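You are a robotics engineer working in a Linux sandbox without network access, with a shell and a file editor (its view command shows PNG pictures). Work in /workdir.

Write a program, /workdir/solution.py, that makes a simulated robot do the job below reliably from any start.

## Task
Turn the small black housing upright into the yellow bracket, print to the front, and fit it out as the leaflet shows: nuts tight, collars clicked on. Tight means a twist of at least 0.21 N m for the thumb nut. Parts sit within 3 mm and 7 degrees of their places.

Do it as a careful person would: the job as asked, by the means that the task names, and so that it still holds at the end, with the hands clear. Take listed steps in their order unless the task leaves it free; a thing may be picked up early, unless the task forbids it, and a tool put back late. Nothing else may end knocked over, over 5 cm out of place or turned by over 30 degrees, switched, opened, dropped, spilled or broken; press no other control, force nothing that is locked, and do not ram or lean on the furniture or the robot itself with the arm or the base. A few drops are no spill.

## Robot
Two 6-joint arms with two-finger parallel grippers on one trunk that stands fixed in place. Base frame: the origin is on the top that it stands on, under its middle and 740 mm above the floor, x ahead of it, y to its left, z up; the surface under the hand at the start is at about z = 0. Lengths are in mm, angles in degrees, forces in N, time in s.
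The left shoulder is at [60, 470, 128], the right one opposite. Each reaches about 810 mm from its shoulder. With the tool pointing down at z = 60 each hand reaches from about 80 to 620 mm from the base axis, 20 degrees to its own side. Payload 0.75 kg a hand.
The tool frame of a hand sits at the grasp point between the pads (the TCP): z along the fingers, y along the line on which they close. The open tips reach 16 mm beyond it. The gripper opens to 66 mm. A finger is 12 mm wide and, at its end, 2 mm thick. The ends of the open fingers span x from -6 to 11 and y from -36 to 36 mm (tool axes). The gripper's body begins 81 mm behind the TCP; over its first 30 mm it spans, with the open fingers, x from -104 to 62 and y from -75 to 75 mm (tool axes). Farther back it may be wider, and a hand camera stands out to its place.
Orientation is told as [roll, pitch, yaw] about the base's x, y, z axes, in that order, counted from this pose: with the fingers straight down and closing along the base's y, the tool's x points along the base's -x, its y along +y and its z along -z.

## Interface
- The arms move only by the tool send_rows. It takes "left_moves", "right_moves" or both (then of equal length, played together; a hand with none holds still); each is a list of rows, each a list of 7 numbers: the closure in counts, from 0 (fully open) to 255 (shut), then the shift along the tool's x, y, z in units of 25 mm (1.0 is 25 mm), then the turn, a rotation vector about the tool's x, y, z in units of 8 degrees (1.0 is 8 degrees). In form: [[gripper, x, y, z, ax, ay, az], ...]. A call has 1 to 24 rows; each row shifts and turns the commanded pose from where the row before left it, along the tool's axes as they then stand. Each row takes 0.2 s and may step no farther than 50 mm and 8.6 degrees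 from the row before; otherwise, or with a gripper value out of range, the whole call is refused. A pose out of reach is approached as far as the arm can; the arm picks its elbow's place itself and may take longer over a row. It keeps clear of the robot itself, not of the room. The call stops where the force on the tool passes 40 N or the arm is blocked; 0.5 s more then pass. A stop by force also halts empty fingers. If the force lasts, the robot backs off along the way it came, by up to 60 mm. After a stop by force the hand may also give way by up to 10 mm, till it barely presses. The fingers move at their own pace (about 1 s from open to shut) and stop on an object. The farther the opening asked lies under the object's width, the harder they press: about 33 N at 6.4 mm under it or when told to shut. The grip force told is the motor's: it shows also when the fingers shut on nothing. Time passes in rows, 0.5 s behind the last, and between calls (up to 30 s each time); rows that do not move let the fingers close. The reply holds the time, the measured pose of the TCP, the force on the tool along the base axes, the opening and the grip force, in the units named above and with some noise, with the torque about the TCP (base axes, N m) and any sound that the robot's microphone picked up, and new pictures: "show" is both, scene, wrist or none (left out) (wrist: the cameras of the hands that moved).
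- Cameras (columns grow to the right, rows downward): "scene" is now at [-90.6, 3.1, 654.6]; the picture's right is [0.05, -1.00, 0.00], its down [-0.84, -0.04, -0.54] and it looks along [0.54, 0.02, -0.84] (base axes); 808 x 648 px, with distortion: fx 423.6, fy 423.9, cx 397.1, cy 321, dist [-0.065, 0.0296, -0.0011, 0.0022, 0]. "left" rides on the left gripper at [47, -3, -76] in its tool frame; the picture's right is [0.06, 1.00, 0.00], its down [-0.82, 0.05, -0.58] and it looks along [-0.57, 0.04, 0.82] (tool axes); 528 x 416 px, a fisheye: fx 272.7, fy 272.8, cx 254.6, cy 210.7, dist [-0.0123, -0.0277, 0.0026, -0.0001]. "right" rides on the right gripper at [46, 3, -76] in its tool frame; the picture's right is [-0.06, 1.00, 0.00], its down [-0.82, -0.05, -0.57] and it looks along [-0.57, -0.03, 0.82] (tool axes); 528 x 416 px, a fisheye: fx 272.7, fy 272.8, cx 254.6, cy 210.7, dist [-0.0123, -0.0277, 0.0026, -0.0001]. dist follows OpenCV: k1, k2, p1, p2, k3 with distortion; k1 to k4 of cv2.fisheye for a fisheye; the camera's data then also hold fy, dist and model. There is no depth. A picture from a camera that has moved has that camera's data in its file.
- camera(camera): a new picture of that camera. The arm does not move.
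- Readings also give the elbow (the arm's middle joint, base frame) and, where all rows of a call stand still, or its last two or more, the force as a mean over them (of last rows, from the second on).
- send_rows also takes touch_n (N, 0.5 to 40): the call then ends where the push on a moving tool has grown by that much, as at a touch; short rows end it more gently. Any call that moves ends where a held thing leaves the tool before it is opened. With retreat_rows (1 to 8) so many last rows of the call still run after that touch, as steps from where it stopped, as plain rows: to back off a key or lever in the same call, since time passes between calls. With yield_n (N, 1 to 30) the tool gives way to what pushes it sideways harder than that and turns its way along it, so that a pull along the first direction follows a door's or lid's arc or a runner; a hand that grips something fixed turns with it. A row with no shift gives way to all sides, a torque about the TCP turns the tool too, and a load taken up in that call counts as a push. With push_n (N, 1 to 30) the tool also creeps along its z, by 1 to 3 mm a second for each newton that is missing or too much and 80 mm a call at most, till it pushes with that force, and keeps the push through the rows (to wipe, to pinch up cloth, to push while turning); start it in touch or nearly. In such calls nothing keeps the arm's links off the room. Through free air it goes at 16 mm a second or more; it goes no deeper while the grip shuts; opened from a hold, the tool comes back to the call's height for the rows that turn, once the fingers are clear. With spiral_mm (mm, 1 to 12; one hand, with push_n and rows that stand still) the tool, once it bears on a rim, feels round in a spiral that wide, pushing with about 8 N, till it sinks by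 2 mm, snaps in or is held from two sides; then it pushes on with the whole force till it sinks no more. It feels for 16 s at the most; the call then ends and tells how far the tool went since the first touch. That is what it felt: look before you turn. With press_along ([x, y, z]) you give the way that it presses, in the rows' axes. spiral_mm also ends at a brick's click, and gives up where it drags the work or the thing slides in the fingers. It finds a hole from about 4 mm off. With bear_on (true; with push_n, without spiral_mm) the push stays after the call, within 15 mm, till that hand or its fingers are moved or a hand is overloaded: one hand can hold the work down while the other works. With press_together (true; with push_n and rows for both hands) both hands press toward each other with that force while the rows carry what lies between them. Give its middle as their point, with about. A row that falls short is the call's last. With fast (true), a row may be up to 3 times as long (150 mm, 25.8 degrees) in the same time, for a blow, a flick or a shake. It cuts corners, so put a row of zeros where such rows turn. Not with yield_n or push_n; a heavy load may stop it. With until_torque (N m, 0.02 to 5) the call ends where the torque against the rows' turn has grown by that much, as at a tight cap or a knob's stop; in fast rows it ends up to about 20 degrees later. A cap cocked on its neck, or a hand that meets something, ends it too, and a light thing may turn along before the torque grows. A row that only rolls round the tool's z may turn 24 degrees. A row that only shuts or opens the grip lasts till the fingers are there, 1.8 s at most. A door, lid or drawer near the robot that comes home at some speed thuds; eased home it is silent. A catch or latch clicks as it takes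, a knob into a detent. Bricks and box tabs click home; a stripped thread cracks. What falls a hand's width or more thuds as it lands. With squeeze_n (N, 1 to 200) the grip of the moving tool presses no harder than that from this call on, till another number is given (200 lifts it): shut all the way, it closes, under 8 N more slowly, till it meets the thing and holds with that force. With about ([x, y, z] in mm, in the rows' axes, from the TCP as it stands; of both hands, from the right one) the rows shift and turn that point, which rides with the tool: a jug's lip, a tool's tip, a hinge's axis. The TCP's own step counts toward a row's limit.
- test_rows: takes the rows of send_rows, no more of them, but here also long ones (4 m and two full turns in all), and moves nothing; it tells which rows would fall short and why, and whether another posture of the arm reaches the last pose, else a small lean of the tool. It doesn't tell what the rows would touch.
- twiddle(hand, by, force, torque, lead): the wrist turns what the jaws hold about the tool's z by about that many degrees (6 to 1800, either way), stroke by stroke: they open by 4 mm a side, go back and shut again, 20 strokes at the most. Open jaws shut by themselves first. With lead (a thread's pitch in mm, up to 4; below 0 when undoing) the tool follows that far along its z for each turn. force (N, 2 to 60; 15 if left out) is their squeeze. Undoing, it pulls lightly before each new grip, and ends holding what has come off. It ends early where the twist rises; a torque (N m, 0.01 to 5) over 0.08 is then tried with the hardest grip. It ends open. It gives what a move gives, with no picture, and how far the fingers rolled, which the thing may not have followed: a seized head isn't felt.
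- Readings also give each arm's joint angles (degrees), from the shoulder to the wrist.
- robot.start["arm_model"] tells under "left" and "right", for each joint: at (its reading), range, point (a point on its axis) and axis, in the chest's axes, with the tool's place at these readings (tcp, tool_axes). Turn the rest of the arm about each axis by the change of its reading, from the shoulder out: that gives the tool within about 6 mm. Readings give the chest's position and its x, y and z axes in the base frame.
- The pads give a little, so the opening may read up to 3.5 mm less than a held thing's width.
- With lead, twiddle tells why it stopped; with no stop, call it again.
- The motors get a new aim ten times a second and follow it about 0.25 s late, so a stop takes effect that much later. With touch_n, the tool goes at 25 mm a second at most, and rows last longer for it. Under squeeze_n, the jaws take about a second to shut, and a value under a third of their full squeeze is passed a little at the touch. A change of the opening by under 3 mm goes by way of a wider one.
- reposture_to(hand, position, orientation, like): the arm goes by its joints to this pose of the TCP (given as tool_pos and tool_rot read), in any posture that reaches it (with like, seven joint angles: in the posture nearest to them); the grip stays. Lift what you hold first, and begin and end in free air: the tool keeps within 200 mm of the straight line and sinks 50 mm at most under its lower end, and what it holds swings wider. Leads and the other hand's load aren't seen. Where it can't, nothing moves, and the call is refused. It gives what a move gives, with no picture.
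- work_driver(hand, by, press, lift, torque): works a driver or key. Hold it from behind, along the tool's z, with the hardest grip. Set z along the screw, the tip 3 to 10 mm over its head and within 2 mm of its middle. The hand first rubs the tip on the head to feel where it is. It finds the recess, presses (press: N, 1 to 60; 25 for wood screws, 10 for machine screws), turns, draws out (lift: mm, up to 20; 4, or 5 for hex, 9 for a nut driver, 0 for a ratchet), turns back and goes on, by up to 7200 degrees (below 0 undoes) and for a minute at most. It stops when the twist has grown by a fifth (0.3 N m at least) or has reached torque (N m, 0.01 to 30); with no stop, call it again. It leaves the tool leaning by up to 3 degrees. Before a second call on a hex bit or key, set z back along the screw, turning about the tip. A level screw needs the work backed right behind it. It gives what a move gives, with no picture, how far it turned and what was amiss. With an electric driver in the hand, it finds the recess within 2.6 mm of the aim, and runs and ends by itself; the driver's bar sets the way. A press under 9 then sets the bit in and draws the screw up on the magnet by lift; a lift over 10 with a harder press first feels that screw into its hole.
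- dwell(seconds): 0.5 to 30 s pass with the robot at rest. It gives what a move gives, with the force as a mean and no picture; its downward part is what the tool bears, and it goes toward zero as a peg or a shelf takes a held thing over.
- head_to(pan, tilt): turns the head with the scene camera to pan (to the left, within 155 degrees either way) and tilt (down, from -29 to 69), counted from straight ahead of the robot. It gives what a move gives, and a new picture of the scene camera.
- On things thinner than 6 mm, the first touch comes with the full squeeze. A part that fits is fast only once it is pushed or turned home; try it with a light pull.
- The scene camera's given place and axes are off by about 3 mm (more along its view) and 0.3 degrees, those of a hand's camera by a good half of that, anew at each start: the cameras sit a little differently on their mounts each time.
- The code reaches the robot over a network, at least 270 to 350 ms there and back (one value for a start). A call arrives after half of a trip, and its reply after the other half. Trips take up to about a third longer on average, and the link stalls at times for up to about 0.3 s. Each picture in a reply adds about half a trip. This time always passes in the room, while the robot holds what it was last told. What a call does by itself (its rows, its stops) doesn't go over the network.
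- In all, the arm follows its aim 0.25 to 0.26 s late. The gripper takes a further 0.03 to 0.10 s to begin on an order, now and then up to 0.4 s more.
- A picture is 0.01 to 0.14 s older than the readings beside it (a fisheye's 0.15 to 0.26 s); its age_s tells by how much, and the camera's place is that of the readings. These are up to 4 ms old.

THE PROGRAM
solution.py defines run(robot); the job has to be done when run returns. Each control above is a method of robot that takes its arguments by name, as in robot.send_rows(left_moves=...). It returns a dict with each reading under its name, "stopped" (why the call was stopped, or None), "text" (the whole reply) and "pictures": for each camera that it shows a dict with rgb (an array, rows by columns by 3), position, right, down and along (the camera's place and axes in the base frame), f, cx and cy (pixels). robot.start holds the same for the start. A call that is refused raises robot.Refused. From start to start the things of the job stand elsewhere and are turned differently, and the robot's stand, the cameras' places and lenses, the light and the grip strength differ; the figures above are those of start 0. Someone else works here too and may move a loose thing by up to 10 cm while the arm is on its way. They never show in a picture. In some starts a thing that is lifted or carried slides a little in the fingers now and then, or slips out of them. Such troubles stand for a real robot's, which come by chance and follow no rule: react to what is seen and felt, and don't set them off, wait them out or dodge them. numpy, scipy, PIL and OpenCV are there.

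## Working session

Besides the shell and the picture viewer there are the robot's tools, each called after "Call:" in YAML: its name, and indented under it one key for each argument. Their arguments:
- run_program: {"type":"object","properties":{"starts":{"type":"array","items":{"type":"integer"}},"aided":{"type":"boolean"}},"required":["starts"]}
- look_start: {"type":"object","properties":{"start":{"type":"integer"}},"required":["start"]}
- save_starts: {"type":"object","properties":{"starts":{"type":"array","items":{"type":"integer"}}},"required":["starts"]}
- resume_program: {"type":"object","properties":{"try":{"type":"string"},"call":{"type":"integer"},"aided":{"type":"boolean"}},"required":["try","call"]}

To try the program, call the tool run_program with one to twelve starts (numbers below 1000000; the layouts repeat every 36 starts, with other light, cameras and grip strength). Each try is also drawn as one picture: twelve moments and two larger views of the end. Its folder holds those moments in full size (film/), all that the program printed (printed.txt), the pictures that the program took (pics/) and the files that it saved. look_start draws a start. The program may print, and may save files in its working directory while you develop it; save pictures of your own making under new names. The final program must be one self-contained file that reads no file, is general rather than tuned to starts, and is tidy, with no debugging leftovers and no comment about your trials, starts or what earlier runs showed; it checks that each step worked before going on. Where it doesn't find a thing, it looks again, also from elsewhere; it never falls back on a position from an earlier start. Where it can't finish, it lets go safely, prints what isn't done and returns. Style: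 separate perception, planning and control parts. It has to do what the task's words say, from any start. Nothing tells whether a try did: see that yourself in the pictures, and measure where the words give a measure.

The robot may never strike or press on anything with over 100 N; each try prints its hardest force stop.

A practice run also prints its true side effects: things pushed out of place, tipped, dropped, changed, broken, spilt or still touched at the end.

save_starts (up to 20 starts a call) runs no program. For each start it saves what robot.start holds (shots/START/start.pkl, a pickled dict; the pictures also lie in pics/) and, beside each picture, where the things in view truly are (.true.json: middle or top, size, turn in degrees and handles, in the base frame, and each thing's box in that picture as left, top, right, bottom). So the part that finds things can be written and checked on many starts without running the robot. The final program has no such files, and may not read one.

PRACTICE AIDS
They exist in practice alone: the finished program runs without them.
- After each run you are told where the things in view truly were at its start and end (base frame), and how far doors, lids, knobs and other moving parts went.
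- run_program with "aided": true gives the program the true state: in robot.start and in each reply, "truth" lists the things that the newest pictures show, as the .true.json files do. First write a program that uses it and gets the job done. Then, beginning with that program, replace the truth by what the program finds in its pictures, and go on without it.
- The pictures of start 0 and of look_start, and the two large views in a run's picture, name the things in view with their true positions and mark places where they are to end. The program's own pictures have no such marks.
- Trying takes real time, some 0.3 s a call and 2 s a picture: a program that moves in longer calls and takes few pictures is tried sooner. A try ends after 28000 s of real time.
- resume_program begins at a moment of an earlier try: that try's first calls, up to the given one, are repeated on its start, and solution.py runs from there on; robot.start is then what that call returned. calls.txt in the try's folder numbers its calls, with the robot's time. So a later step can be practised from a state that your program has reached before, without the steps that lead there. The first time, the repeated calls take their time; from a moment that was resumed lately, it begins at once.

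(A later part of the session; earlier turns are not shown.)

```bash
cd /workdir; cat dev/src/40_plan.py; cat dev/pre.py dev/tools.py dev/mont.py; cat dev/l0.py
```

```text
# ======================================================================================
# Planning: reach, clearance and routes
# ======================================================================================

DOWN = np.diag([-1.0, 1.0, -1.0])


def tool_rotation(yaw, pitch=0.0, roll=0.0):
    """A negative pitch leans the wrist toward the camera's side."""
    return Rotation.from_euler('xyz', [roll, pitch, yaw], degrees=True).as_matrix() @ DOWN


def tool_angles(tool):
    """Yaw, pitch and roll of a tool pose."""
    return Rotation.from_matrix(tool[:3, :3] @ DOWN).as_euler('xyz', degrees=True)[::-1]


@dataclass
class Posture:
    joints: np.ndarray
    points: np.ndarray  # a point on each joint's axis
    axes: np.ndarray
    slack: float        # distance from the nearest limit of reach, in mm or degrees


class Linkage:
    """Kinematics of one arm: a turntable, a shoulder, an elbow and a three-axis wrist."""

    def __init__(self, model, chest):
        points = np.array(model['point']) + chest
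        self.shoulder = points[1]
        self.upper = np.linalg.norm(points[3] - points[1])
        self.fore = np.linalg.norm(points[5] - points[3])
        self.hand = np.linalg.norm(np.array(model['tcp']) + chest - points[5])
        self.crank = angle_between(points[3] - points[1], UP) - model['at'][1]
        self.limits = np.array(model['range'], float)[[0, 1, 3, 4, 5, 6]]
        self.limits[4, 0] = 8.0

    def posture(self, tool):
        wrist = tool[:3, 3] - self.hand * tool[:3, 2]
        span = wrist - self.shoulder
        length = np.linalg.norm(span)
        spare = self.upper + self.fore - 4 - length
        length = np.clip(length, 50, self.upper + self.fore - 0.1)
        at_shoulder = np.degrees(np.arccos((self.upper ** 2 + length ** 2 - self.fore ** 2) / (2 * self.upper * length)))
        at_elbow = np.degrees(np.arccos((self.upper ** 2 + self.fore ** 2 - length ** 2) / (2 * self.upper * self.fore)))
        lean = angle_between(span, UP) - at_shoulder
        table = turn([0, 0, heading(span)])
        elbow = self.shoulder + table @ turn([0, lean, 0]) @ UP * self.upper
        forearm = table @ turn([0, lean + 90 - at_elbow, 0])
        z, y = forearm.T @ tool[:3, 2], forearm.T @ tool[:3, 1]
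        roll, bend = np.degrees(np.arctan2(z[1], -z[2])), np.degrees(np.arccos(np.clip(z[0], -1, 1)))
        y = turn([0, -bend, 0]) @ turn([-roll, 0, 0]) @ y
        joints = np.array([heading(span), lean - self.crank, 180 - at_elbow + self.crank, roll, bend, heading(y[1:])])
        slack = min(spare, np.hypot(*span[:2]) / 2 - 45, *(joints - self.limits[:, 0]), *(self.limits[:, 1] - joints))
        axes = [UP, table[:, 1], table[:, 1], forearm[:, 0], forearm @ turn([roll, 0, 0])[:, 1], tool[:3, 2]]
        return Posture(joints, np.array([self.shoulder, self.shoulder, elbow, wrist, wrist, wrist]), np.array(axes), slack)


def gripper_spheres(opening):
    """Rows of x, y, z and radius in the tool frame that cover the gripper."""
    spheres = [(47, 0, -76, 14), (0, 0, -135, 38), (0, 0, -168, 38), (0, 0, -200, 38)]
    spheres += [(x, y, z, 12) for x in (-92, -66) for y in (-11, 11) for z in (-93, -115)]
    spheres += [(x * (1 - abs(y) / 150), y, -93, 12) for x in (-22, 22) for y in (-63, -42, -21, 0, 21, 42, 63)]
    for z, x0, x1, y0, y1 in ((15, -2, 8, 1, 2), (0, -8, 11, 2, 9), (-15, -14, 14, 3, 16), (-30, -19, 17, 4, 23),
                              (-45, -25, 20, 6, 30), (-65, -25, 25, 7, 36)):
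        spheres += [(x, s * (opening / 2 + y), z, 0) for s in (-1, 1) for x in (x0, (x0 + x1) / 2, x1) for y in (y0, y1)]
    return np.array(spheres, float)


class Surroundings:
    """What one arm has to keep clear of, with the gripper as it is and with what it holds."""

    def __init__(self, linkage, bodies, opening, load=None):
        self.linkage = linkage
        self.solids = [(solid, inverse(frame), carry(frame, solid.centre)) for shape, frame in bodies for solid in shape.solids
                       if np.ptp(solid.corners, axis=0).min() > 1]
        self.spheres = gripper_spheres(opening)
        if load is not None:
            shape, frame = load
            points = carry(frame, shape.points[::max(1, len(shape.points) // 120)])
            self.spheres = np.vstack([self.spheres, np.c_[points, np.zeros(len(points))]])

    def clearance(self, tool, posture=None, enough=40.0, table=True):
        """Distance of the arm from everything, up to `enough`."""
        _, shoulder, elbow, wrist = (posture or self.linkage.posture(tool)).points[:4]
        share = np.linspace(0, 1, 9)[:, None]
        points = np.vstack([carry(tool, self.spheres[:, :3]), wrist + share * (elbow - wrist), elbow + share[:6] * (shoulder - elbow)])
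        radii = np.r_[self.spheres[:, 3], np.full(15, 36.0)]
        heights = points[:, 2] - radii
        least = min(enough, heights.min() if table else heights[radii > 0].min())
        for solid, frame, centre in self.solids:
            near = np.linalg.norm(points - centre, axis=1) - radii < solid.radius + least
            if near.any():
                least = min(least, (solid.distance(carry(frame, points[near])) - radii[near]).min())
        return least

    def passable(self, path, margins):
        """Whether the arm can follow the poses, and keep the margin that goes with each."""
        postures = []
        for tool in path:
            postures.append(self.linkage.posture(tool))
            if postures[-1].slack < -1 or len(postures) > 1 and np.abs(postures[-1].joints - postures[-2].joints).max() > 45:
                return False
        order = np.argsort(np.abs(np.arange(len(path)) - len(path) / 2))
        return all(self.clearance(path[i], postures[i], margins[i] + 1) >= margins[i] for i in order)


def leg(start, goal, way=0, step=35.0):
    """Poses along a straight line, without the first; `way` adds a full turn of yaw."""
    begin = tool_angles(start)
    change = wrapped(tool_angles(goal) - begin) + [360 * way, 0, 0]
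    shift = goal[:3, 3] - start[:3, 3]
    count = int(max(1, np.ceil(np.linalg.norm(shift) / step), np.ceil(np.linalg.norm(change) / 7)))
    return [pose(start[:3, 3] + t * shift, tool_rotation(*(begin + t * change))) for t in np.arange(1, count + 1) / count]


def plan_route(surroundings, start, goal):
    """The shortest clear route that rises, crosses (by way of a third point if need be) and sinks."""
    ends = [surroundings.clearance(start), surroundings.clearance(goal)]
    here, there = start[:3, 3], goal[:3, 3]
    inward = unit(surroundings.linkage.shoulder * [1, 1, 0] - (here + there) / 2 * [1, 1, 0])
    aside = np.cross(UP, unit((there - here) * [1, 1, 0]))
    long_way = -int(np.sign(wrapped(tool_angles(goal)[0] - tool_angles(start)[0])))
    options = [(rise + sink + 1.5 * np.linalg.norm(bow) + 200 * abs(way) + 0.2 * abs(here[2] + rise - there[2] - sink), rise, sink, bow, way)
               for rise in (0, 20, 45, 80, 120, 170, 230) for sink in (0, 20, 45, 80, 120, 170, 230)
               for bow in (np.zeros(3), 80 * inward, 90 * aside, -90 * aside, 180 * aside, -180 * aside)
               for way in (0, long_way)]
    options.sort(key=lambda option: option[0])
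    for margin in (22.0, 10.0):
        for _, rise, sink, bow, way in options:
            top, over = shifted(start, rise * UP), shifted(goal, sink * UP)
            if min(surroundings.linkage.posture(top).slack, surroundings.linkage.posture(over).slack) < -1:
                continue
            across = leg(top, over, way, 35.0 if not bow.any() else 20.0)
            share = np.arange(1, len(across) + 1) / len(across)
            across = [shifted(tool, bow * np.sin(np.pi * t)) for tool, t in zip(across, share)]
            up, down = leg(start, top) if rise else [], leg(over, goal, step=25.0) if sink else []
            margins = [min(margin, ends[0] - 1)] * len(up)
            margins += [min(margin, *(clear - 1 + 0.25 * np.linalg.norm(tool[:3, 3] - end) for clear, end in zip(ends, (here, there))))
                        for tool in across]
            margins += [min(margin, ends[1] - 1)] * len(down)
            if surroundings.passable([start] + up + across + down, [-np.inf] + margins):
                return up + across + down
    return None


import glob as _g
for _f in sorted(_g.glob('/workdir/dev/src/*.py')): exec(compile(open(_f).read(),_f,'exec'))
exec(open('/workdir/dev/tools.py').read())
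import glob,pickle,sys,json,time
sys.path.insert(0,'/workdir/dev')
from mont import mont
np.set_printoptions(suppress=True,precision=2,linewidth=170)
TOOL_DOWN=np.diag([-1.,1.,-1.])
def toolpose(l,h): return pose(l[h+'_tool_pos'],Rotation.from_euler('xyz',l[h+'_tool_rot'],degrees=True).as_matrix()@TOOL_DOWN)
def LP(run,i):
    r=pickle.load(open(glob.glob(f'/workdir/runs/{run}*/p{i:03d}*.pkl')[0],'rb')); h=list(r['pictures'])[0]
    p=Picture(r['pictures'][h]); p.hand=h; p.last=r['last']; p.truth=r.get('truth')
    if h!='scene': p.tool=toolpose(p.last,h); p.width=p.last[h+'_width']
    return p
def draw(pic,groups,sc=2,box=None,gamma=1):
    im=cv2.resize((255*(pic.rgb[:,:,::-1]/255.)**gamma).astype('uint8'),None,fx=sc,fy=sc,interpolation=cv2.INTER_CUBIC)
    for bodies,others,*kw in groups:
        o=visible_outline(pic,bodies,others,*kw)
        if len(o.points)==0: continue
        px=pic.project(o.points); off,q=nearest_edges(pic,px,o,2)
        for (u,v),a,b in zip(px,off,q):
            cv2.circle(im,(int(((u+.5)*sc-.5)*16),int(((v+.5)*sc-.5)*16)),14,(255,255,0) if abs(a)<1.2 and b>.25 else (255,0,255),-1,cv2.LINE_AA,4)
    if box: im=im[int(box[1]*sc):int(box[3]*sc),int(box[0]*sc):int(box[2]*sc)]
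    return im
from scipy.spatial import cKDTree
def calibrate(make,P,keys,views,rounds=(4,3,2,2),psig=3.0,clear=3.0,verbose=True):
    """views: dicts pic, frame, others, pivot, spread ; make(P,view)->Shape"""
    P={k:v+(.0137*np.sin(7.3*j+1) if k in keys else 0) for j,(k,v) in enumerate(P.items())}; P0=dict(P); nk=len(keys)
    for v in views: v.setdefault('step',np.zeros(6))
    for reach in rounds:
        cache={}; data=[]
        for v in views:
            key=v.get('key')
            if key not in cache:
                S=make(P,v); cache[key]=(S,[(make({**P,k:P[k]+1e-5},v).points-S.points)/1e-5 for k in keys],cKDTree(S.points))
            S,D,tree=cache[key]; pic=v['pic']; F=nudge(v['step'],v['pivot'])@v['frame']
            o=visible_outline(pic,[(S,F)],v['others'],clear)
            if len(o.points)<5: data.append(None); continue
            idx=tree.query(carry(inverse(F),o.points))[1]; px=pic.project(o.points); off,q=nearest_edges(pic,px,o,reach)
            Jp=np.stack([((pic.project(carry(F,S.points[idx]+.01*d[idx]))-px)/.01*o.normals).sum(1) for d in D],1)
            Jv=np.stack([((pic.project(carry(nudge(v['step']+.01*a,v['pivot'])@v['frame'],S.points[idx]))-px)/.01*o.normals).sum(1) for a in np.eye(6)],1)
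            data.append((Jp,Jv,off,q))
        n=nk+6*len(views); x=np.zeros(n)
        for width in np.geomspace(reach,.6,5):
            H=np.zeros((n,n)); g=np.zeros(n); H[:nk,:nk]=np.eye(nk)/psig**2; g[:nk]=[(P0[k]-P[k])/psig**2 for k in keys]
            for j,(v,d) in enumerate(zip(views,data)):
                s=nk+6*j+np.arange(6); pr=np.asarray(v['spread'],float)**-2.; H[s,s]+=pr; g[s]-=pr*v['step']
                if d is None: continue
                Jp,Jv,off,q=d; I=np.r_[np.arange(nk),s]; J=np.c_[Jp,Jv]; r=off-J@x[I]; w=q/(1+(r/width)**2)**2*min(1,100/len(r))/width**2
                H[np.ix_(I,I)]+=J.T@(w[:,None]*J); g[I]+=J.T@(w*off); v['score']=np.mean((np.abs(r)<1.2)*np.minimum(1,2*q)); v['rms']=np.median(np.abs(r))
            x=np.linalg.solve(H,g)
        for k,d in zip(keys,x): P[k]+=d
        for j,v in enumerate(views): v['step']=v['step']+x[nk+6*j:][:6]
    sd=np.sqrt(np.diag(np.linalg.inv(H)))
    if verbose: print({k:round(float(P[k]),2) for k in P}); print('sd',dict(zip(keys,[round(float(s),2) for s in sd])))
    return P
def SP(i,c='scene'):
    s=pickle.load(open(f'/workdir/shots/{i}/start.pkl','rb')); p=Picture(s['pictures'][c]); p.hand=c; p.last=s
    p.truth=json.load(open(f'/workdir/shots/{i}/pics/000_{c}.true.json'))['things']
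    if c!='scene': p.tool=toolpose(s,c); p.width=s[c+'_width']
    return p
BR=[(300,50),(200,0),(300,-50),(250,0),(150,0),(300,50),(150,50),(250,0),(300,50),(250,0),(300,50),(300,-50),(150,50),(300,50),(150,50),(250,50),(250,0),(250,100),(250,50),(150,0),(250,0),(250,-50),(300,50),(300,50),(250,0),(300,50),(150,0),(250,100),(250,0),(200,0),(300,50),(250,100),(200,50),(200,0),(250,0),(200,-50)]
import sys,cv2,numpy as np,pickle
def load(f):
    if f.endswith('.pkl'):
        r=pickle.load(open(f,'rb')); p=list(r['pictures'].values())[0]; return p['rgb'][:,:,::-1].copy()
    return cv2.imread(f)
def mont(ims,cols,out,sc=1,labels=None):
    ims=[cv2.resize(i,None,fx=sc,fy=sc,interpolation=cv2.INTER_CUBIC if sc>1 else cv2.INTER_AREA) if sc!=1 else i.copy() for i in ims]
    h=max(i.shape[0] for i in ims);w=max(i.shape[1] for i in ims)
    rows=-(-len(ims)//cols);M=np.zeros((rows*h,cols*w,3),np.uint8)
    for k,i in enumerate(ims):
        if labels: cv2.putText(i,str(labels[k]),(4,18),0,.55,(0,0,255),2)
        M[k//cols*h:k//cols*h+i.shape[0],k%cols*w:k%cols*w+i.shape[1]]=i
    cv2.imwrite(out,M,[cv2.IMWRITE_JPEG_QUALITY,92] if out.endswith('jpg') else [])
if __name__=='__main__':
    cols=int(sys.argv[1]);sc=float(sys.argv[2]);fs=sys.argv[3:]
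    mont([load(f) for f in fs],cols,'/workdir/dev/v.jpg',sc,[f.split('/')[-1][:-4] for f in fs])
import numpy as np, cv2, pickle
from scipy.spatial.transform import Rotation as Rot
R0=np.diag([-1.,1.,-1.])
def rpy(r,p,y): return Rot.from_euler('xyz',[r,p,y],degrees=True).as_matrix()@R0
def rx(a): return Rot.from_euler('x',a,degrees=True).as_matrix()
def ry(a): return Rot.from_euler('y',a,degrees=True).as_matrix()
def rz(a): return Rot.from_euler('z',a,degrees=True).as_matrix()
MT=np.array([[0,0,1.],[0,1,0],[-1,0,0]])
SG={'left':-1,'right':1}
def sh(h): return np.array([60,-470.*SG[h],128])
def fk(h,q):
    s=SG[h]; A=rz(s*q[0])@ry(q[1]); e=sh(h)+A@[60,0,300]; B=A@ry(q[2]-90); w=e+B@[300,0,0]
    R=B@rx(s*q[3])@ry(q[4])@rx(s*q[5])@MT
    return w+200*R[:,2],R
def ik(h,p,R):
    s=SG[h]; w=np.array(p)-200*R[:,2]-sh(h); d=np.linalg.norm(w); L=np.hypot(60,300)
    if d>602 or d<100: return None
    hd=np.degrees(np.arctan2(w[1],w[0])); r=np.hypot(w[0],w[1])
    q2=np.degrees(np.arctan2(r,w[2])-np.arccos((L*L+d*d-9e4)/(2*L*d)))-11.31
    q4=180-np.degrees(np.arccos((L*L+9e4-d*d)/(2*L*300)))+11.31
    B=rz(hd)@ry(q2+q4-90); a,b,c=Rot.from_matrix(B.T@R@MT.T).as_euler('XYX',degrees=True)
    return np.array([s*hd,q2,q4,s*a,b,s*c])
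class X:
    def __init__(s,robot):
        s.r=robot; s.last=robot.start; s.cmd={h:s.pose(h) for h in('left','right')}; s.g={'left':0,'right':0}; s.n=0; s.log=[]
    def pose(s,h): return np.array(s.last[h+'_tool_pos'],float), rpy(*s.last[h+'_tool_rot'])
    def rows(s,h,p,R,step=40,g=None,frm=None):
        p0,Ra=frm or s.cmd[h]; p=np.array(p,float)
        rv=Rot.from_matrix(Ra.T@R).as_rotvec()
        n=int(max(1,np.ceil(np.linalg.norm(p-p0)/step),np.ceil(np.degrees(np.linalg.norm(rv))/8)))
        out=[];Rc=Ra
        for i in range(n):
            out.append([s.g[h] if g is None else g,*(Rc.T@(p-p0)/n/25),*(np.degrees(rv)/n/8)])
            Rc=Rc@Rot.from_rotvec(rv/n).as_matrix()
        return [[float(x) for x in r] for r in out]
    def move(s,h,p,R,step=40,g=None,hold=0,**k):
        q=ik(h,p,R)
        if q is None: print('UNREACH',p); return
        rows=s.rows(h,p,R,step,g)
        if g is not None: s.g[h]=g
        rows+=[[s.g[h],0,0,0,0,0,0]]*hold
        for i in range(0,len(rows),24):
            s.last=s.r.send_rows(**{h+'_moves':rows[i:i+24]},**k)
        s.cmd[h]=(np.array(p,float),R)
        s.rep(h)
        return s.last
    def rep(s,h):
        p,R=s.cmd[h]; q,Q=s.pose(h)
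        print(h[0],'cmd',np.round(p,1),'err',np.round(q-p,1),'rot',np.round(np.degrees(Rot.from_matrix(Q@R.T).as_rotvec()),1),'F',s.last[h+'_force'],'w',s.last[h+'_width'],s.last['stopped'] or '','t',s.last['t'],*[l for l in s.last['text'].split('\n') if ':' not in l or not l.startswith(('t:','left_','right_','chest','head','left joints','right joints'))])
    def pic(s,c,tag=''):
        r=s.r.camera(camera=c)
        pickle.dump(dict(r,last={k:v for k,v in s.last.items() if k!='pictures'}),open(f'p{s.n:03d}_{c}{tag}.pkl','wb')); s.n+=1
        return r
np.set_printoptions(suppress=True,precision=2,linewidth=170)
class Cam:
    def __init__(s,p):
        s.rgb=p['rgb']; s.pos=np.array(p['position'],float)
        M=np.array([p['right'],p['down'],p['along']],float).T; U,_,V=np.linalg.svd(M); s.R=U@V
        s.f=np.array([p['f'],p['fy']]); s.c=np.array([p['cx'],p['cy']]); s.k=np.array(p['dist'],float); s.fish=p['model']=='fisheye'
    def px(s,q):
        q=np.asarray(q,float); k=s.k
        if s.fish:
            r=np.hypot(q[...,0],q[...,1])+1e-9; t=np.arctan2(r,q[...,2]); t2=t*t
            d=t*(1+t2*(k[0]+t2*(k[1]+t2*(k[2]+t2*k[3]))))
            return q[...,:2]*(d/r)[...,None]*s.f+s.c
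        x=q[...,0]/q[...,2];y=q[...,1]/q[...,2];r=x*x+y*y;g=1+r*(k[0]+r*(k[1]+r*k[4]))
        return np.stack([x*g+2*k[2]*x*y+k[3]*(r+2*x*x),y*g+k[2]*(r+2*y*y)+2*k[3]*x*y],-1)*s.f+s.c
    def proj(s,P): return s.px((np.asarray(P,float)-s.pos)@s.R)
    def ray(s,uv):
        uv=np.asarray(uv,float); n=(uv-s.c)/s.f; k=s.k
        if s.fish:
            d=np.linalg.norm(n,axis=-1)+1e-9; t=d.copy()
            for _ in range(12):
                t2=t*t; t=d/(1+t2*(k[0]+t2*(k[1]+t2*(k[2]+t2*k[3]))))
            v=np.concatenate([n*(np.sin(t)/d)[...,None],np.cos(t)[...,None]],-1)
        else:
            v=np.concatenate([n,np.ones(n.shape[:-1]+(1,))],-1)
            for _ in range(12): v[...,:2]+=(uv-s.px(v))/s.f
            v/=np.linalg.norm(v,axis=-1,keepdims=True)
        return v@s.R.T
    def hit(s,uv,z):
        v=s.ray(uv); return s.pos+v*((z-s.pos[2])/v[...,2])[...,None]
```

View /workdir/start0/pics/000_scene.png

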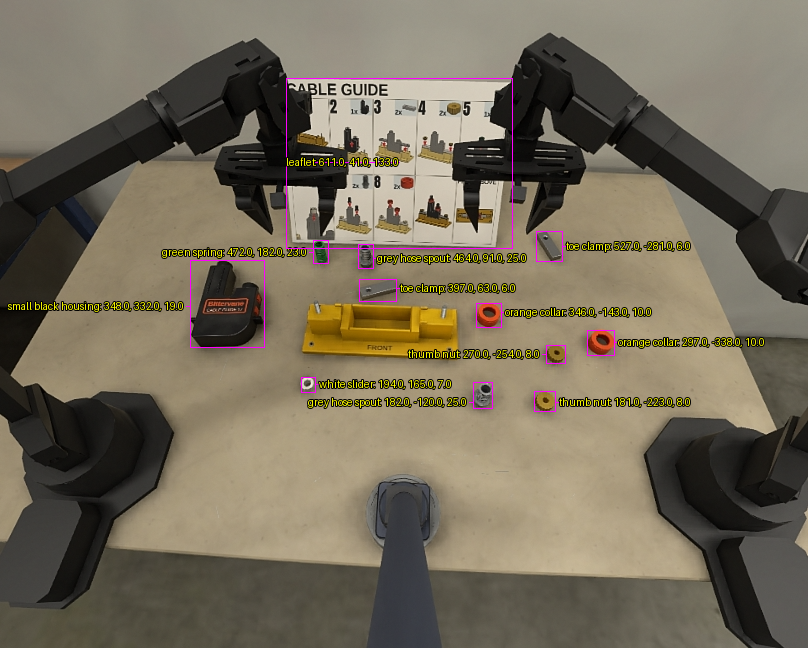

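View /workdir/dev/m1.jpg

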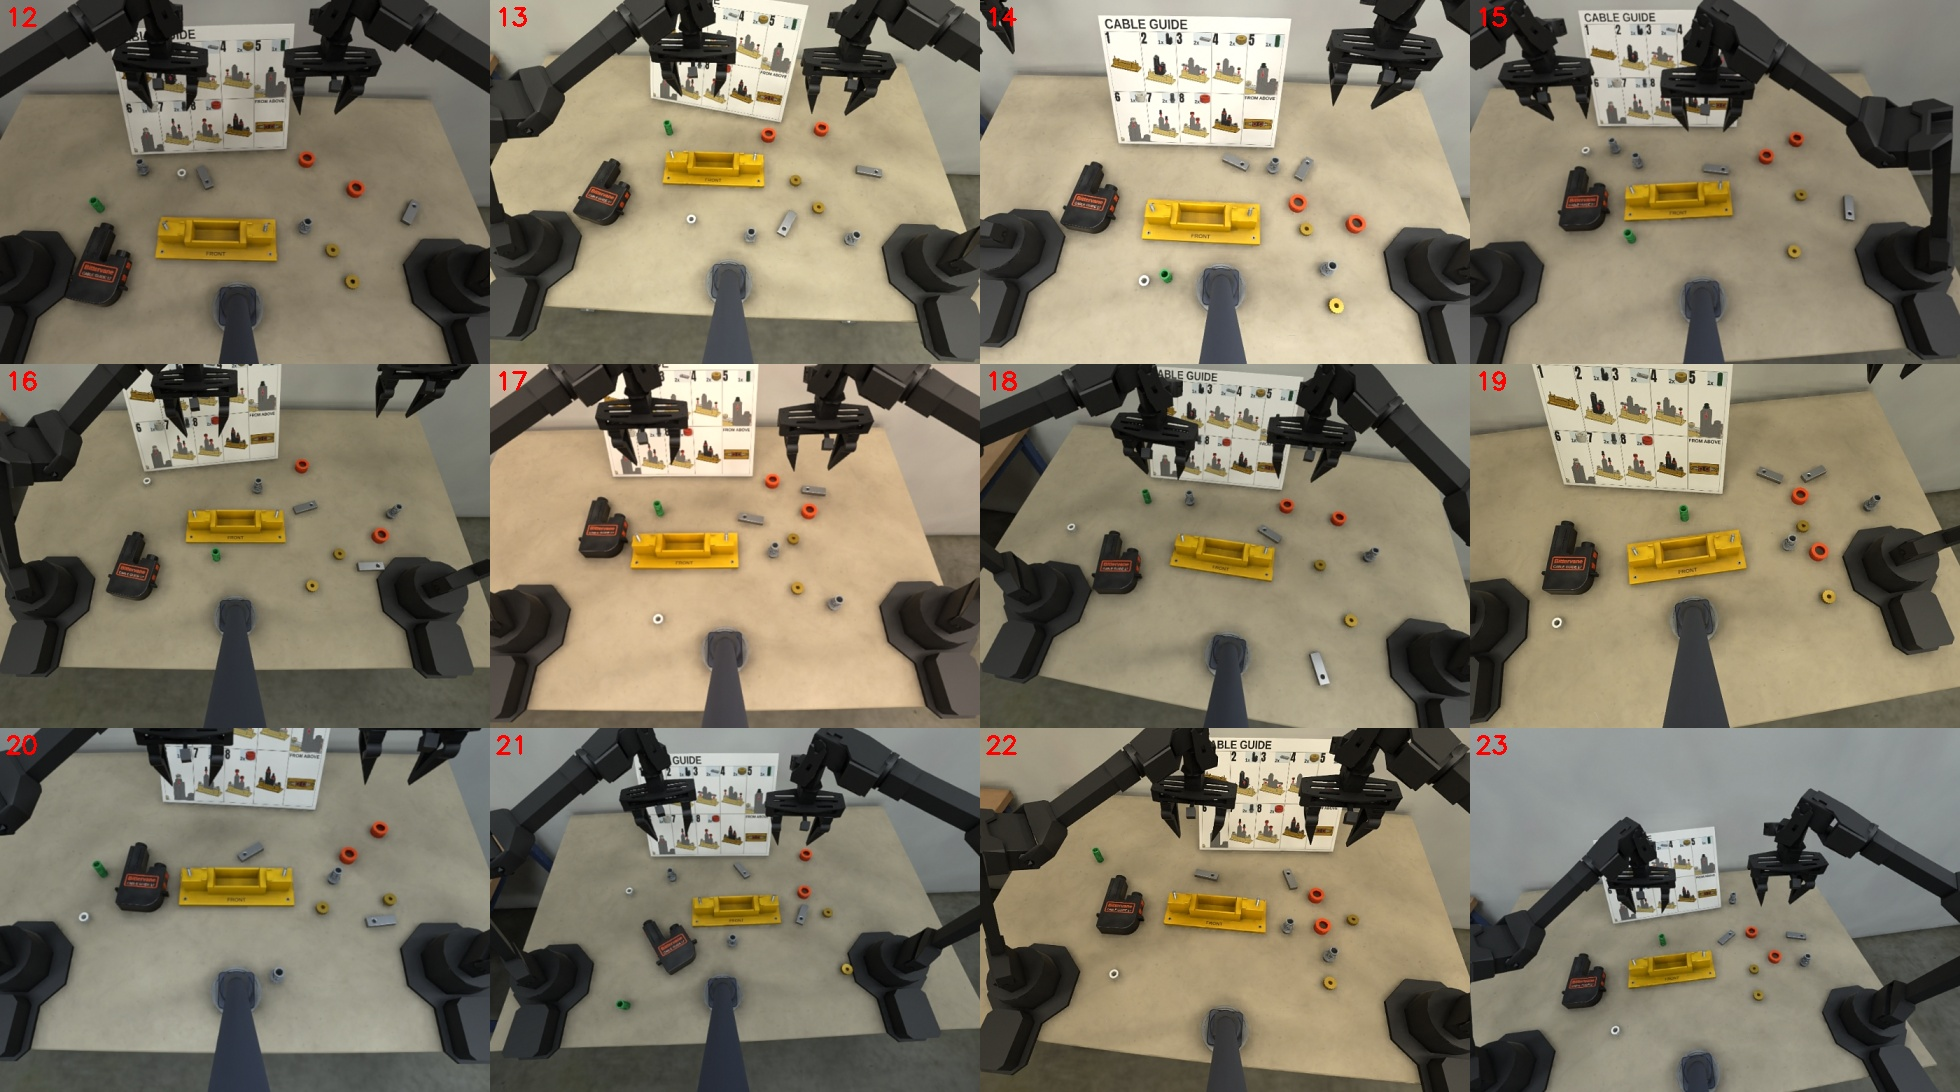

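```bash
cd /workdir; cat dev/models.py; cat solution.py | head -80; cat shots/0/pics/000_scene.true.json | head -c 3000; ls runs/005_start24; ls pics | head
```

```text
def bracket(p):
    S=[prism(rectangle(-p['W'],p['W'],-p['L'],p['L']),0,p['T'],'yellow')]
    for s in(-1,1):
        S.append(prism(rectangle(-p['pw'],p['pw'],s*p['p0'],s*p['p1']),p['T'],p['ph'],'yellow'))
        S.append(prism(rectangle(-p['ww'],p['ww'],s*p['w0'],s*p['w1']),p['T'],p['wh'],'yellow'))
        S.append(prism(rectangle(s*p['wi'],s*p['ww'],-p['w0'],p['w0']),p['T'],p['wh2'],'yellow'))
        S.append(cylinder(p['sr'],p['ph'],p['sh'],'steel','steel',y=s*p['sy']))
        for t in(-1,1):
            S.append(spot(p['scr'],p['T'],'steel',s*p['sb'],t*p['sa']))
            S.append(prism(rectangle(t*p['g0'],t*p['g1'],s*p['gy0'],s*p['gy1']),p['ph'],p['gh'],'yellow'))
    return Shape(S,4)
PB=dict(W=49.2,L=134.4,T=11.5,sa=35.6,sb=120,pw=15.2,p0=65.8,p1=122,ph=59.5,sy=104.8,sh=88,ww=24.5,w0=51.5,w1=64.6,wh=52,wh2=52,wi=20,sr=3.7,scr=4.5,g0=12,g1=15,gy0=67,gy1=77,gh=63)
def fingers(p,w):
    S=[]
    for s in(-1,1):
        y=lambda v:s*(w/2+v)
        S.append(Solid([(p['n'],y(p['y0']),16),(p['f'],y(p['y0']),16),(p['f'],y(2.2),16),(p['n'],y(2.2),16)],
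                       [(p['nx'],y(5),-45),(p['fx'],y(p['fy']),-45),(p['fx'],y(p['oy']),-45),(p['nx'],y(p['oy']),-45)],'finger'))
        S.append(prism(rectangle(-25,25,y(7.5),y(45)),-75,-45,'finger'))
    return Shape(S,3)
PF=dict(n=8.3,f=-1.7,y0=.5,nx=20.3,fx=-25,fy=7.3,oy=29.5)
def housing(p):
    w,t=p['w'],p['t']
    body=arc(w-p['r1'],p['r1'],p['r1'],270,360,5)+[(w,p['hs']),(-w,p['hs'])]+arc(-w+p['r2'],p['r2'],p['r2'],180,270,10)
    S=[slab(body,-t,t,'black','black'),slab(rectangle(p['ti'],w,p['hs'],p['h1']),-t,t,'black','black'),slab(rectangle(-w,p['si'],p['hs'],p['h2']),-t,t,'black','black'),
       cylinder(p['rb'],p['h1'],p['b1'],'black','black',y=p['y1']),cylinder(p['rb'],p['h2'],p['b2'],'black','black',y=p['y2']),
       spot(p['rh'],p['b1'],'hole',p['y1']),spot(p['rh'],p['b2'],'hole',p['y2']),
       slab(rectangle(-p['lw'],p['lw'],p['l0'],p['l1']),-p['lt'],p['lt'],'black','black'),
       slab(rectangle(p['fy0'],p['fy1'],p['fz0'],p['fz1']),-t-.01,-t+.1,'orange','orange')]
    for s,zs in((1,('z1','z2','z3')),(-1,('z1','z2'))):
        for z in zs: S.append(slab(rectangle(s*(w-1),s*(w+p['tt']),p[z]-p['th'],p[z]+p['th']),-p['tw'],p['tw'],'orange','orange'))
    return Shape(S,3)
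PH=dict(w=50,t=19,r1=6,r2=35,hs=84,ti=11,si=-11,h1=159,h2=103,rb=15,b1=174,b2=118,y1=30.5,y2=-30.5,rh=11.5,lw=64,l0=40,l1=46,lt=10,fy0=-40,fy1=40,fz0=45,fz1=77,z1=63,z2=90,z3=145,th=6,tw=7,tt=2)
def lying(t): return pose(t['centre'],turn([0,0,t['yaw']+90])@turn([0,90,0]))@pose([0,0,-87])
def part(k,p):
    if k=='collar': return Shape([cylinder(p['r'],0,p['h'],'orange'),spot(p['ri'],p['h'],'orange side')],3)
    if k=='nut': return Shape([cylinder(p['r'],0,p['h'],'brass'),spot(p['ri'],p['h'],'hole')],3)
    if k=='spring': return Shape([cylinder(p['r'],0,p['h'],'green'),spot(p['ri'],p['h'],'green side')],3)
    if k=='slider': return Shape([cylinder(p['r'],0,p['h'],'white'),spot(p['ri'],p['h'],'white side')],3)
    if k=='spout': return Shape([cylinder(p['r0'],0,p['f0'],'grey'),cylinder(p['rf'],p['f0'],p['f1'],'grey'),cylinder(p['r'],p['f1'],p['h'],'grey'),spot(p['ri'],p['h'],'hole')],3)
    if k=='clamp': return Shape([prism(rectangle(-p['l'],p['l'],-p['w'],p['w']),0,p['h'],'steel','shade'),spot(p['ri'],p['h'],'hole',0,p['hx'])],2)
PP=dict(collar=dict(r=20,h=20.5,ri=11.5),nut=dict(r=14.5,h=16,ri=4.5),spring=dict(r=10.3,h=45,ri=7),slider=dict(r=11,h=14,ri=6),spout=dict(r0=11,f0=12,f1=15,rf=15.5,r=10,h=50,ri=7),clamp=dict(l=34,w=11,h=12,ri=4.7,hx=-22))
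import numpy as np, cv2, pickle
from scipy.spatial.transform import Rotation as Rot
R0=np.diag([-1.,1.,-1.])
def rpy(r,p,y): return Rot.from_euler('xyz',[r,p,y],degrees=True).as_matrix()@R0
def rx(a): return Rot.from_euler('x',a,degrees=True).as_matrix()
def ry(a): return Rot.from_euler('y',a,degrees=True).as_matrix()
def rz(a): return Rot.from_euler('z',a,degrees=True).as_matrix()
MT=np.array([[0,0,1.],[0,1,0],[-1,0,0]])
SG={'left':-1,'right':1}
def sh(h): return np.array([60,-470.*SG[h],128])
def fk(h,q):
    s=SG[h]; A=rz(s*q[0])@ry(q[1]); e=sh(h)+A@[60,0,300]; B=A@ry(q[2]-90); w=e+B@[300,0,0]
    R=B@rx(s*q[3])@ry(q[4])@rx(s*q[5])@MT
    return w+200*R[:,2],R
def ik(h,p,R):
    s=SG[h]; w=np.array(p)-200*R[:,2]-sh(h); d=np.linalg.norm(w); L=np.hypot(60,300)
    if d>602 or d<100: return None
    hd=np.degrees(np.arctan2(w[1],w[0])); r=np.hypot(w[0],w[1])
    q2=np.degrees(np.arctan2(r,w[2])-np.arccos((L*L+d*d-9e4)/(2*L*d)))-11.31
    q4=180-np.degrees(np.arccos((L*L+9e4-d*d)/(2*L*300)))+11.31
    B=rz(hd)@ry(q2+q4-90); a,b,c=Rot.from_matrix(B.T@R@MT.T).as_euler('XYX',degrees=True)
    return np.array([s*hd,q2,q4,s*a,b,s*c])
class X:
    def __init__(s,robot):
        s.r=robot; s.last=robot.start; s.cmd={h:s.pose(h) for h in('left','right')}; s.g={'left':0,'right':0}; s.n=0; s.log=[]
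    def pose(s,h): return np.array(s.last[h+'_tool_pos'],float), rpy(*s.last[h+'_tool_rot'])
    def rows(s,h,p,R,step=40,g=None,frm=None):
        p0,Ra=frm or s.cmd[h]; p=np.array(p,float)
        rv=Rot.from_matrix(Ra.T@R).as_rotvec()
        n=int(max(1,np.ceil(np.linalg.norm(p-p0)/step),np.ceil(np.degrees(np.linalg.norm(rv))/8)))
        out=[];Rc=Ra
        for i in range(n):
            out.append([s.g[h] if g is None else g,*(Rc.T@(p-p0)/n/25),*(np.degrees(rv)/n/8)])
            Rc=Rc@Rot.from_rotvec(rv/n).as_matrix()
        return [[float(x) for x in r] for r in out]
    def move(s,h,p,R,step=40,g=None,hold=0,**k):
        q=ik(h,p,R)
        if q is None: print('UNREACH',p); return
        rows=s.rows(h,p,R,step,g)
        if g is not None: s.g[h]=g
        rows+=[[s.g[h],0,0,0,0,0,0]]*hold
        for i in range(0,len(rows),24):
            s.last=s.r.send_rows(**{h+'_moves':rows[i:i+24]},**k)
        s.cmd[h]=(np.array(p,float),R)
        s.rep(h)
        return s.last
    def rep(s,h):
        p,R=s.cmd[h]; q,Q=s.pose(h)
        print(h[0],'cmd',np.round(p,1),'err',np.round(q-p,1),'rot',np.round(np.degrees(Rot.from_matrix(Q@R.T).as_rotvec()),1),'F',s.last[h+'_force'],'w',s.last[h+'_width'],s.last['stopped'] or '','t',s.last['t'],*[l for l in s.last['text'].split('\n') if ':' not in l or not l.startswith(('t:','left_','right_','chest','head','left joints','right joints'))])
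    def pic(s,c,tag=''):
        r=s.r.camera(camera=c)
        pickle.dump(dict(r,last={k:v for k,v in s.last.items() if k!='pictures'}),open(f'p{s.n:03d}_{c}{tag}.pkl','wb')); s.n+=1
        return r
np.set_printoptions(suppress=True,precision=2,linewidth=170)
class Cam:
    def __init__(s,p):
        s.rgb=p['rgb']; s.pos=np.array(p['position'],float)
        M=np.array([p['right'],p['down'],p['along']],float).T; U,_,V=np.linalg.svd(M); s.R=U@V
        s.f=np.array([p['f'],p['fy']]); s.c=np.array([p['cx'],p['cy']]); s.k=np.array(p['dist'],float); s.fish=p['model']=='fisheye'
    def px(s,q):
        q=np.asarray(q,float); k=s.k
        if s.fish:
            r=np.hypot(q[...,0],q[...,1])+1e-9; t=np.arctan2(r,q[...,2]); t2=t*t
            d=t*(1+t2*(k[0]+t2*(k[1]+t2*(k[2]+t2*k[3]))))
            return q[...,:2]*(d/r)[...,None]*s.f+s.c
        x=q[...,0]/q[...,2];y=q[...,1]/q[...,2];r=x*x+y*y;g=1+r*(k[0]+r*(k[1]+r*k[4]))
        return np.stack([x*g+2*k[2]*x*y+k[3]*(r+2*x*x),y*g+k[2]*(r+2*y*y)+2*k[3]*x*y],-1)*s.f+s.c
    def proj(s,P): return s.px((np.asarray(P,float)-s.pos)@s.R)
    def ray(s,uv):
        uv=np.asarray(uv,float); n=(uv-s.c)/s.f; k=s.k
        if s.fish:
            d=np.linalg.norm(n,axis=-1)+1e-9; t=d.copy()
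            for _ in range(12):
                t2=t*t; t=d/(1+t2*(k[0]+t2*(k[1]+t2*(k[2]+t2*k[3]))))
            v=np.concatenate([n*(np.sin(t)/d)[...,None],np.cos(t)[...,None]],-1)
        else:
            v=np.concatenate([n,np.ones(n.shape[:-1]+(1,))],-1)
            for _ in range(12): v[...,:2]+=(uv-s.px(v))/s.f
            v/=np.linalg.norm(v,axis=-1,keepdims=True)
        return v@s.R.T
{"time_s": 0.0, "things": [{"name": "small black housing", "centre": [348.0, 332.0, 19.0], "size": [128.0, 38.0, 174.0], "yaw": -86.0, "tilt": 90, "foot_top_z": [0.0, 38.0], "box": [190, 260, 264, 347]}, {"name": "green spring", "centre": [472.0, 182.0, 23.0], "size": [21.0, 21.0, 45.0], "yaw": 52.0, "tilt": 0, "foot_top_z": [0.0, 45.0], "box": [313, 240, 328, 263]}, {"name": "white slider", "centre": [194.0, 165.0, 7.0], "size": [22.0, 22.0, 14.0], "yaw": -53.0, "tilt": 0, "foot_top_z": [0.0, 14.0], "box": [301, 377, 315, 392]}, {"name": "toe clamp", "centre": [397.0, 63.0, 6.0], "size": [68.0, 22.0, 12.0], "yaw": 110.0, "tilt": 0, "foot_top_z": [0.0, 12.0], "box": [359, 279, 396, 301]}, {"name": "grey hose spout", "centre": [182.0, -120.0, 25.0], "size": [31.0, 31.0, 50.0], "yaw": -46.0, "tilt": 0, "foot_top_z": [0.0, 50.0], "box": [473, 382, 492, 408]}, {"name": "toe clamp", "centre": [527.0, -281.0, 6.0], "size": [68.0, 22.0, 12.0], "yaw": 19.0, "tilt": 0, "foot_top_z": [0.0, 12.0], "box": [536, 231, 562, 261]}, {"name": "grey hose spout", "centre": [464.0, 91.0, 25.0], "size": [31.0, 31.0, 50.0], "yaw": 99.0, "tilt": 0, "foot_top_z": [0.0, 50.0], "box": [358, 244, 373, 268]}, {"name": "thumb nut", "centre": [181.0, -223.0, 8.0], "size": [30.0, 30.0, 16.0], "yaw": 100.0, "tilt": 0, "foot_top_z": [0.0, 16.0], "box": [534, 391, 555, 411]}, {"name": "orange collar", "centre": [346.0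, -143.0, 10.0], "size": [40.0, 40.0, 20.0], "yaw": -87.0, "tilt": 0, "foot_top_z": [0.0, 21.0], "box": [476, 303, 501, 327]}, {"name": "thumb nut", "centre": [270.0, -254.0, 8.0], "size": [30.0, 30.0, 16.0], "yaw": 48.0, "tilt": 0, "foot_top_z": [0.0, 16.0], "box": [546, 345, 565, 363]}, {"name": "orange collar", "centre": [297.0, -338.0, 10.0], "size": [40.0, 40.0, 20.0], "yaw": -133.0, "tilt": 0, "foot_top_z": [0.0, 21.0], "box": [587, 330, 614, 355]}, {"name": "leaflet", "centre": [611.0, 41.0, 133.0], "size": [420.0, 193.0, 265.0], "yaw": -89.0, "tilt": 0, "foot_top_z": [0.0, 265.0], "box": [286, 78, 512, 248]}]}calls.txt
film
film.png
p000_scene.pkl
p001_rightleaf.pkl
p002_rightleaf.pkl
p003_rightleaf.pkl
p004_rightleaf.pkl
p005_rightbr.pkl
p006_rightbr.pkl
p007_rightbr.pkl
p008_rightbr.pkl
p009_rightbr.pkl
p010_rightbr.pkl
p011_rightcol.pkl
p012_rightnut.pkl
p013_rightspo.pkl
p014_rightcla.pkl
p015_leftbr.pkl
p016_leftbr.pkl
p017_leftbr.pkl
p018_leftbr.pkl
p019_lefthou.pkl
p020_lefthou.pkl
p021_lefthou.pkl
p022_lefthou.pkl
p023_lefthou.pkl
p024_lefthou.pkl
p025_lefthou.pkl
p026_leftspr.pkl
p027_leftsli.pkl
p028_leftshut.pkl
p029_lefthalf.pkl
pics
printed.txt
solution.py
```

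```bash
cd /workdir/runs/005_start24; python3 /workdir/dev/mont.py 2 1.8 p001*.pkl p002*.pkl p003*.pkl p004*.pkl; cp /workdir/dev/v.jpg /workdir/dev/v2.jpg; python3 /workdir/dev/mont.py 4 0.95 p011*.pkl p012*.pkl p013*.pkl p014*.pkl p026*.pkl p027*.pkl p019* p021* p023* p025* p007* p016*; cat calls.txt | head -20
```

```text
1 2.1 s send_rows
2 4.0 s send_rows
3 4.2 s camera
4 7.4 s send_rows
5 7.7 s camera
6 9.4 s send_rows
7 9.8 s camera
8 11.9 s send_rows
9 12.2 s camera
10 13.9 s send_rows
11 14.2 s camera
12 16.6 s send_rows
13 18.6 s send_rows
14 18.9 s camera
15 21.3 s send_rows
16 21.5 s camera
17 25.3 s send_rows
18 25.6 s camera
19 27.3 s send_rows
20 27.6 s camera
```

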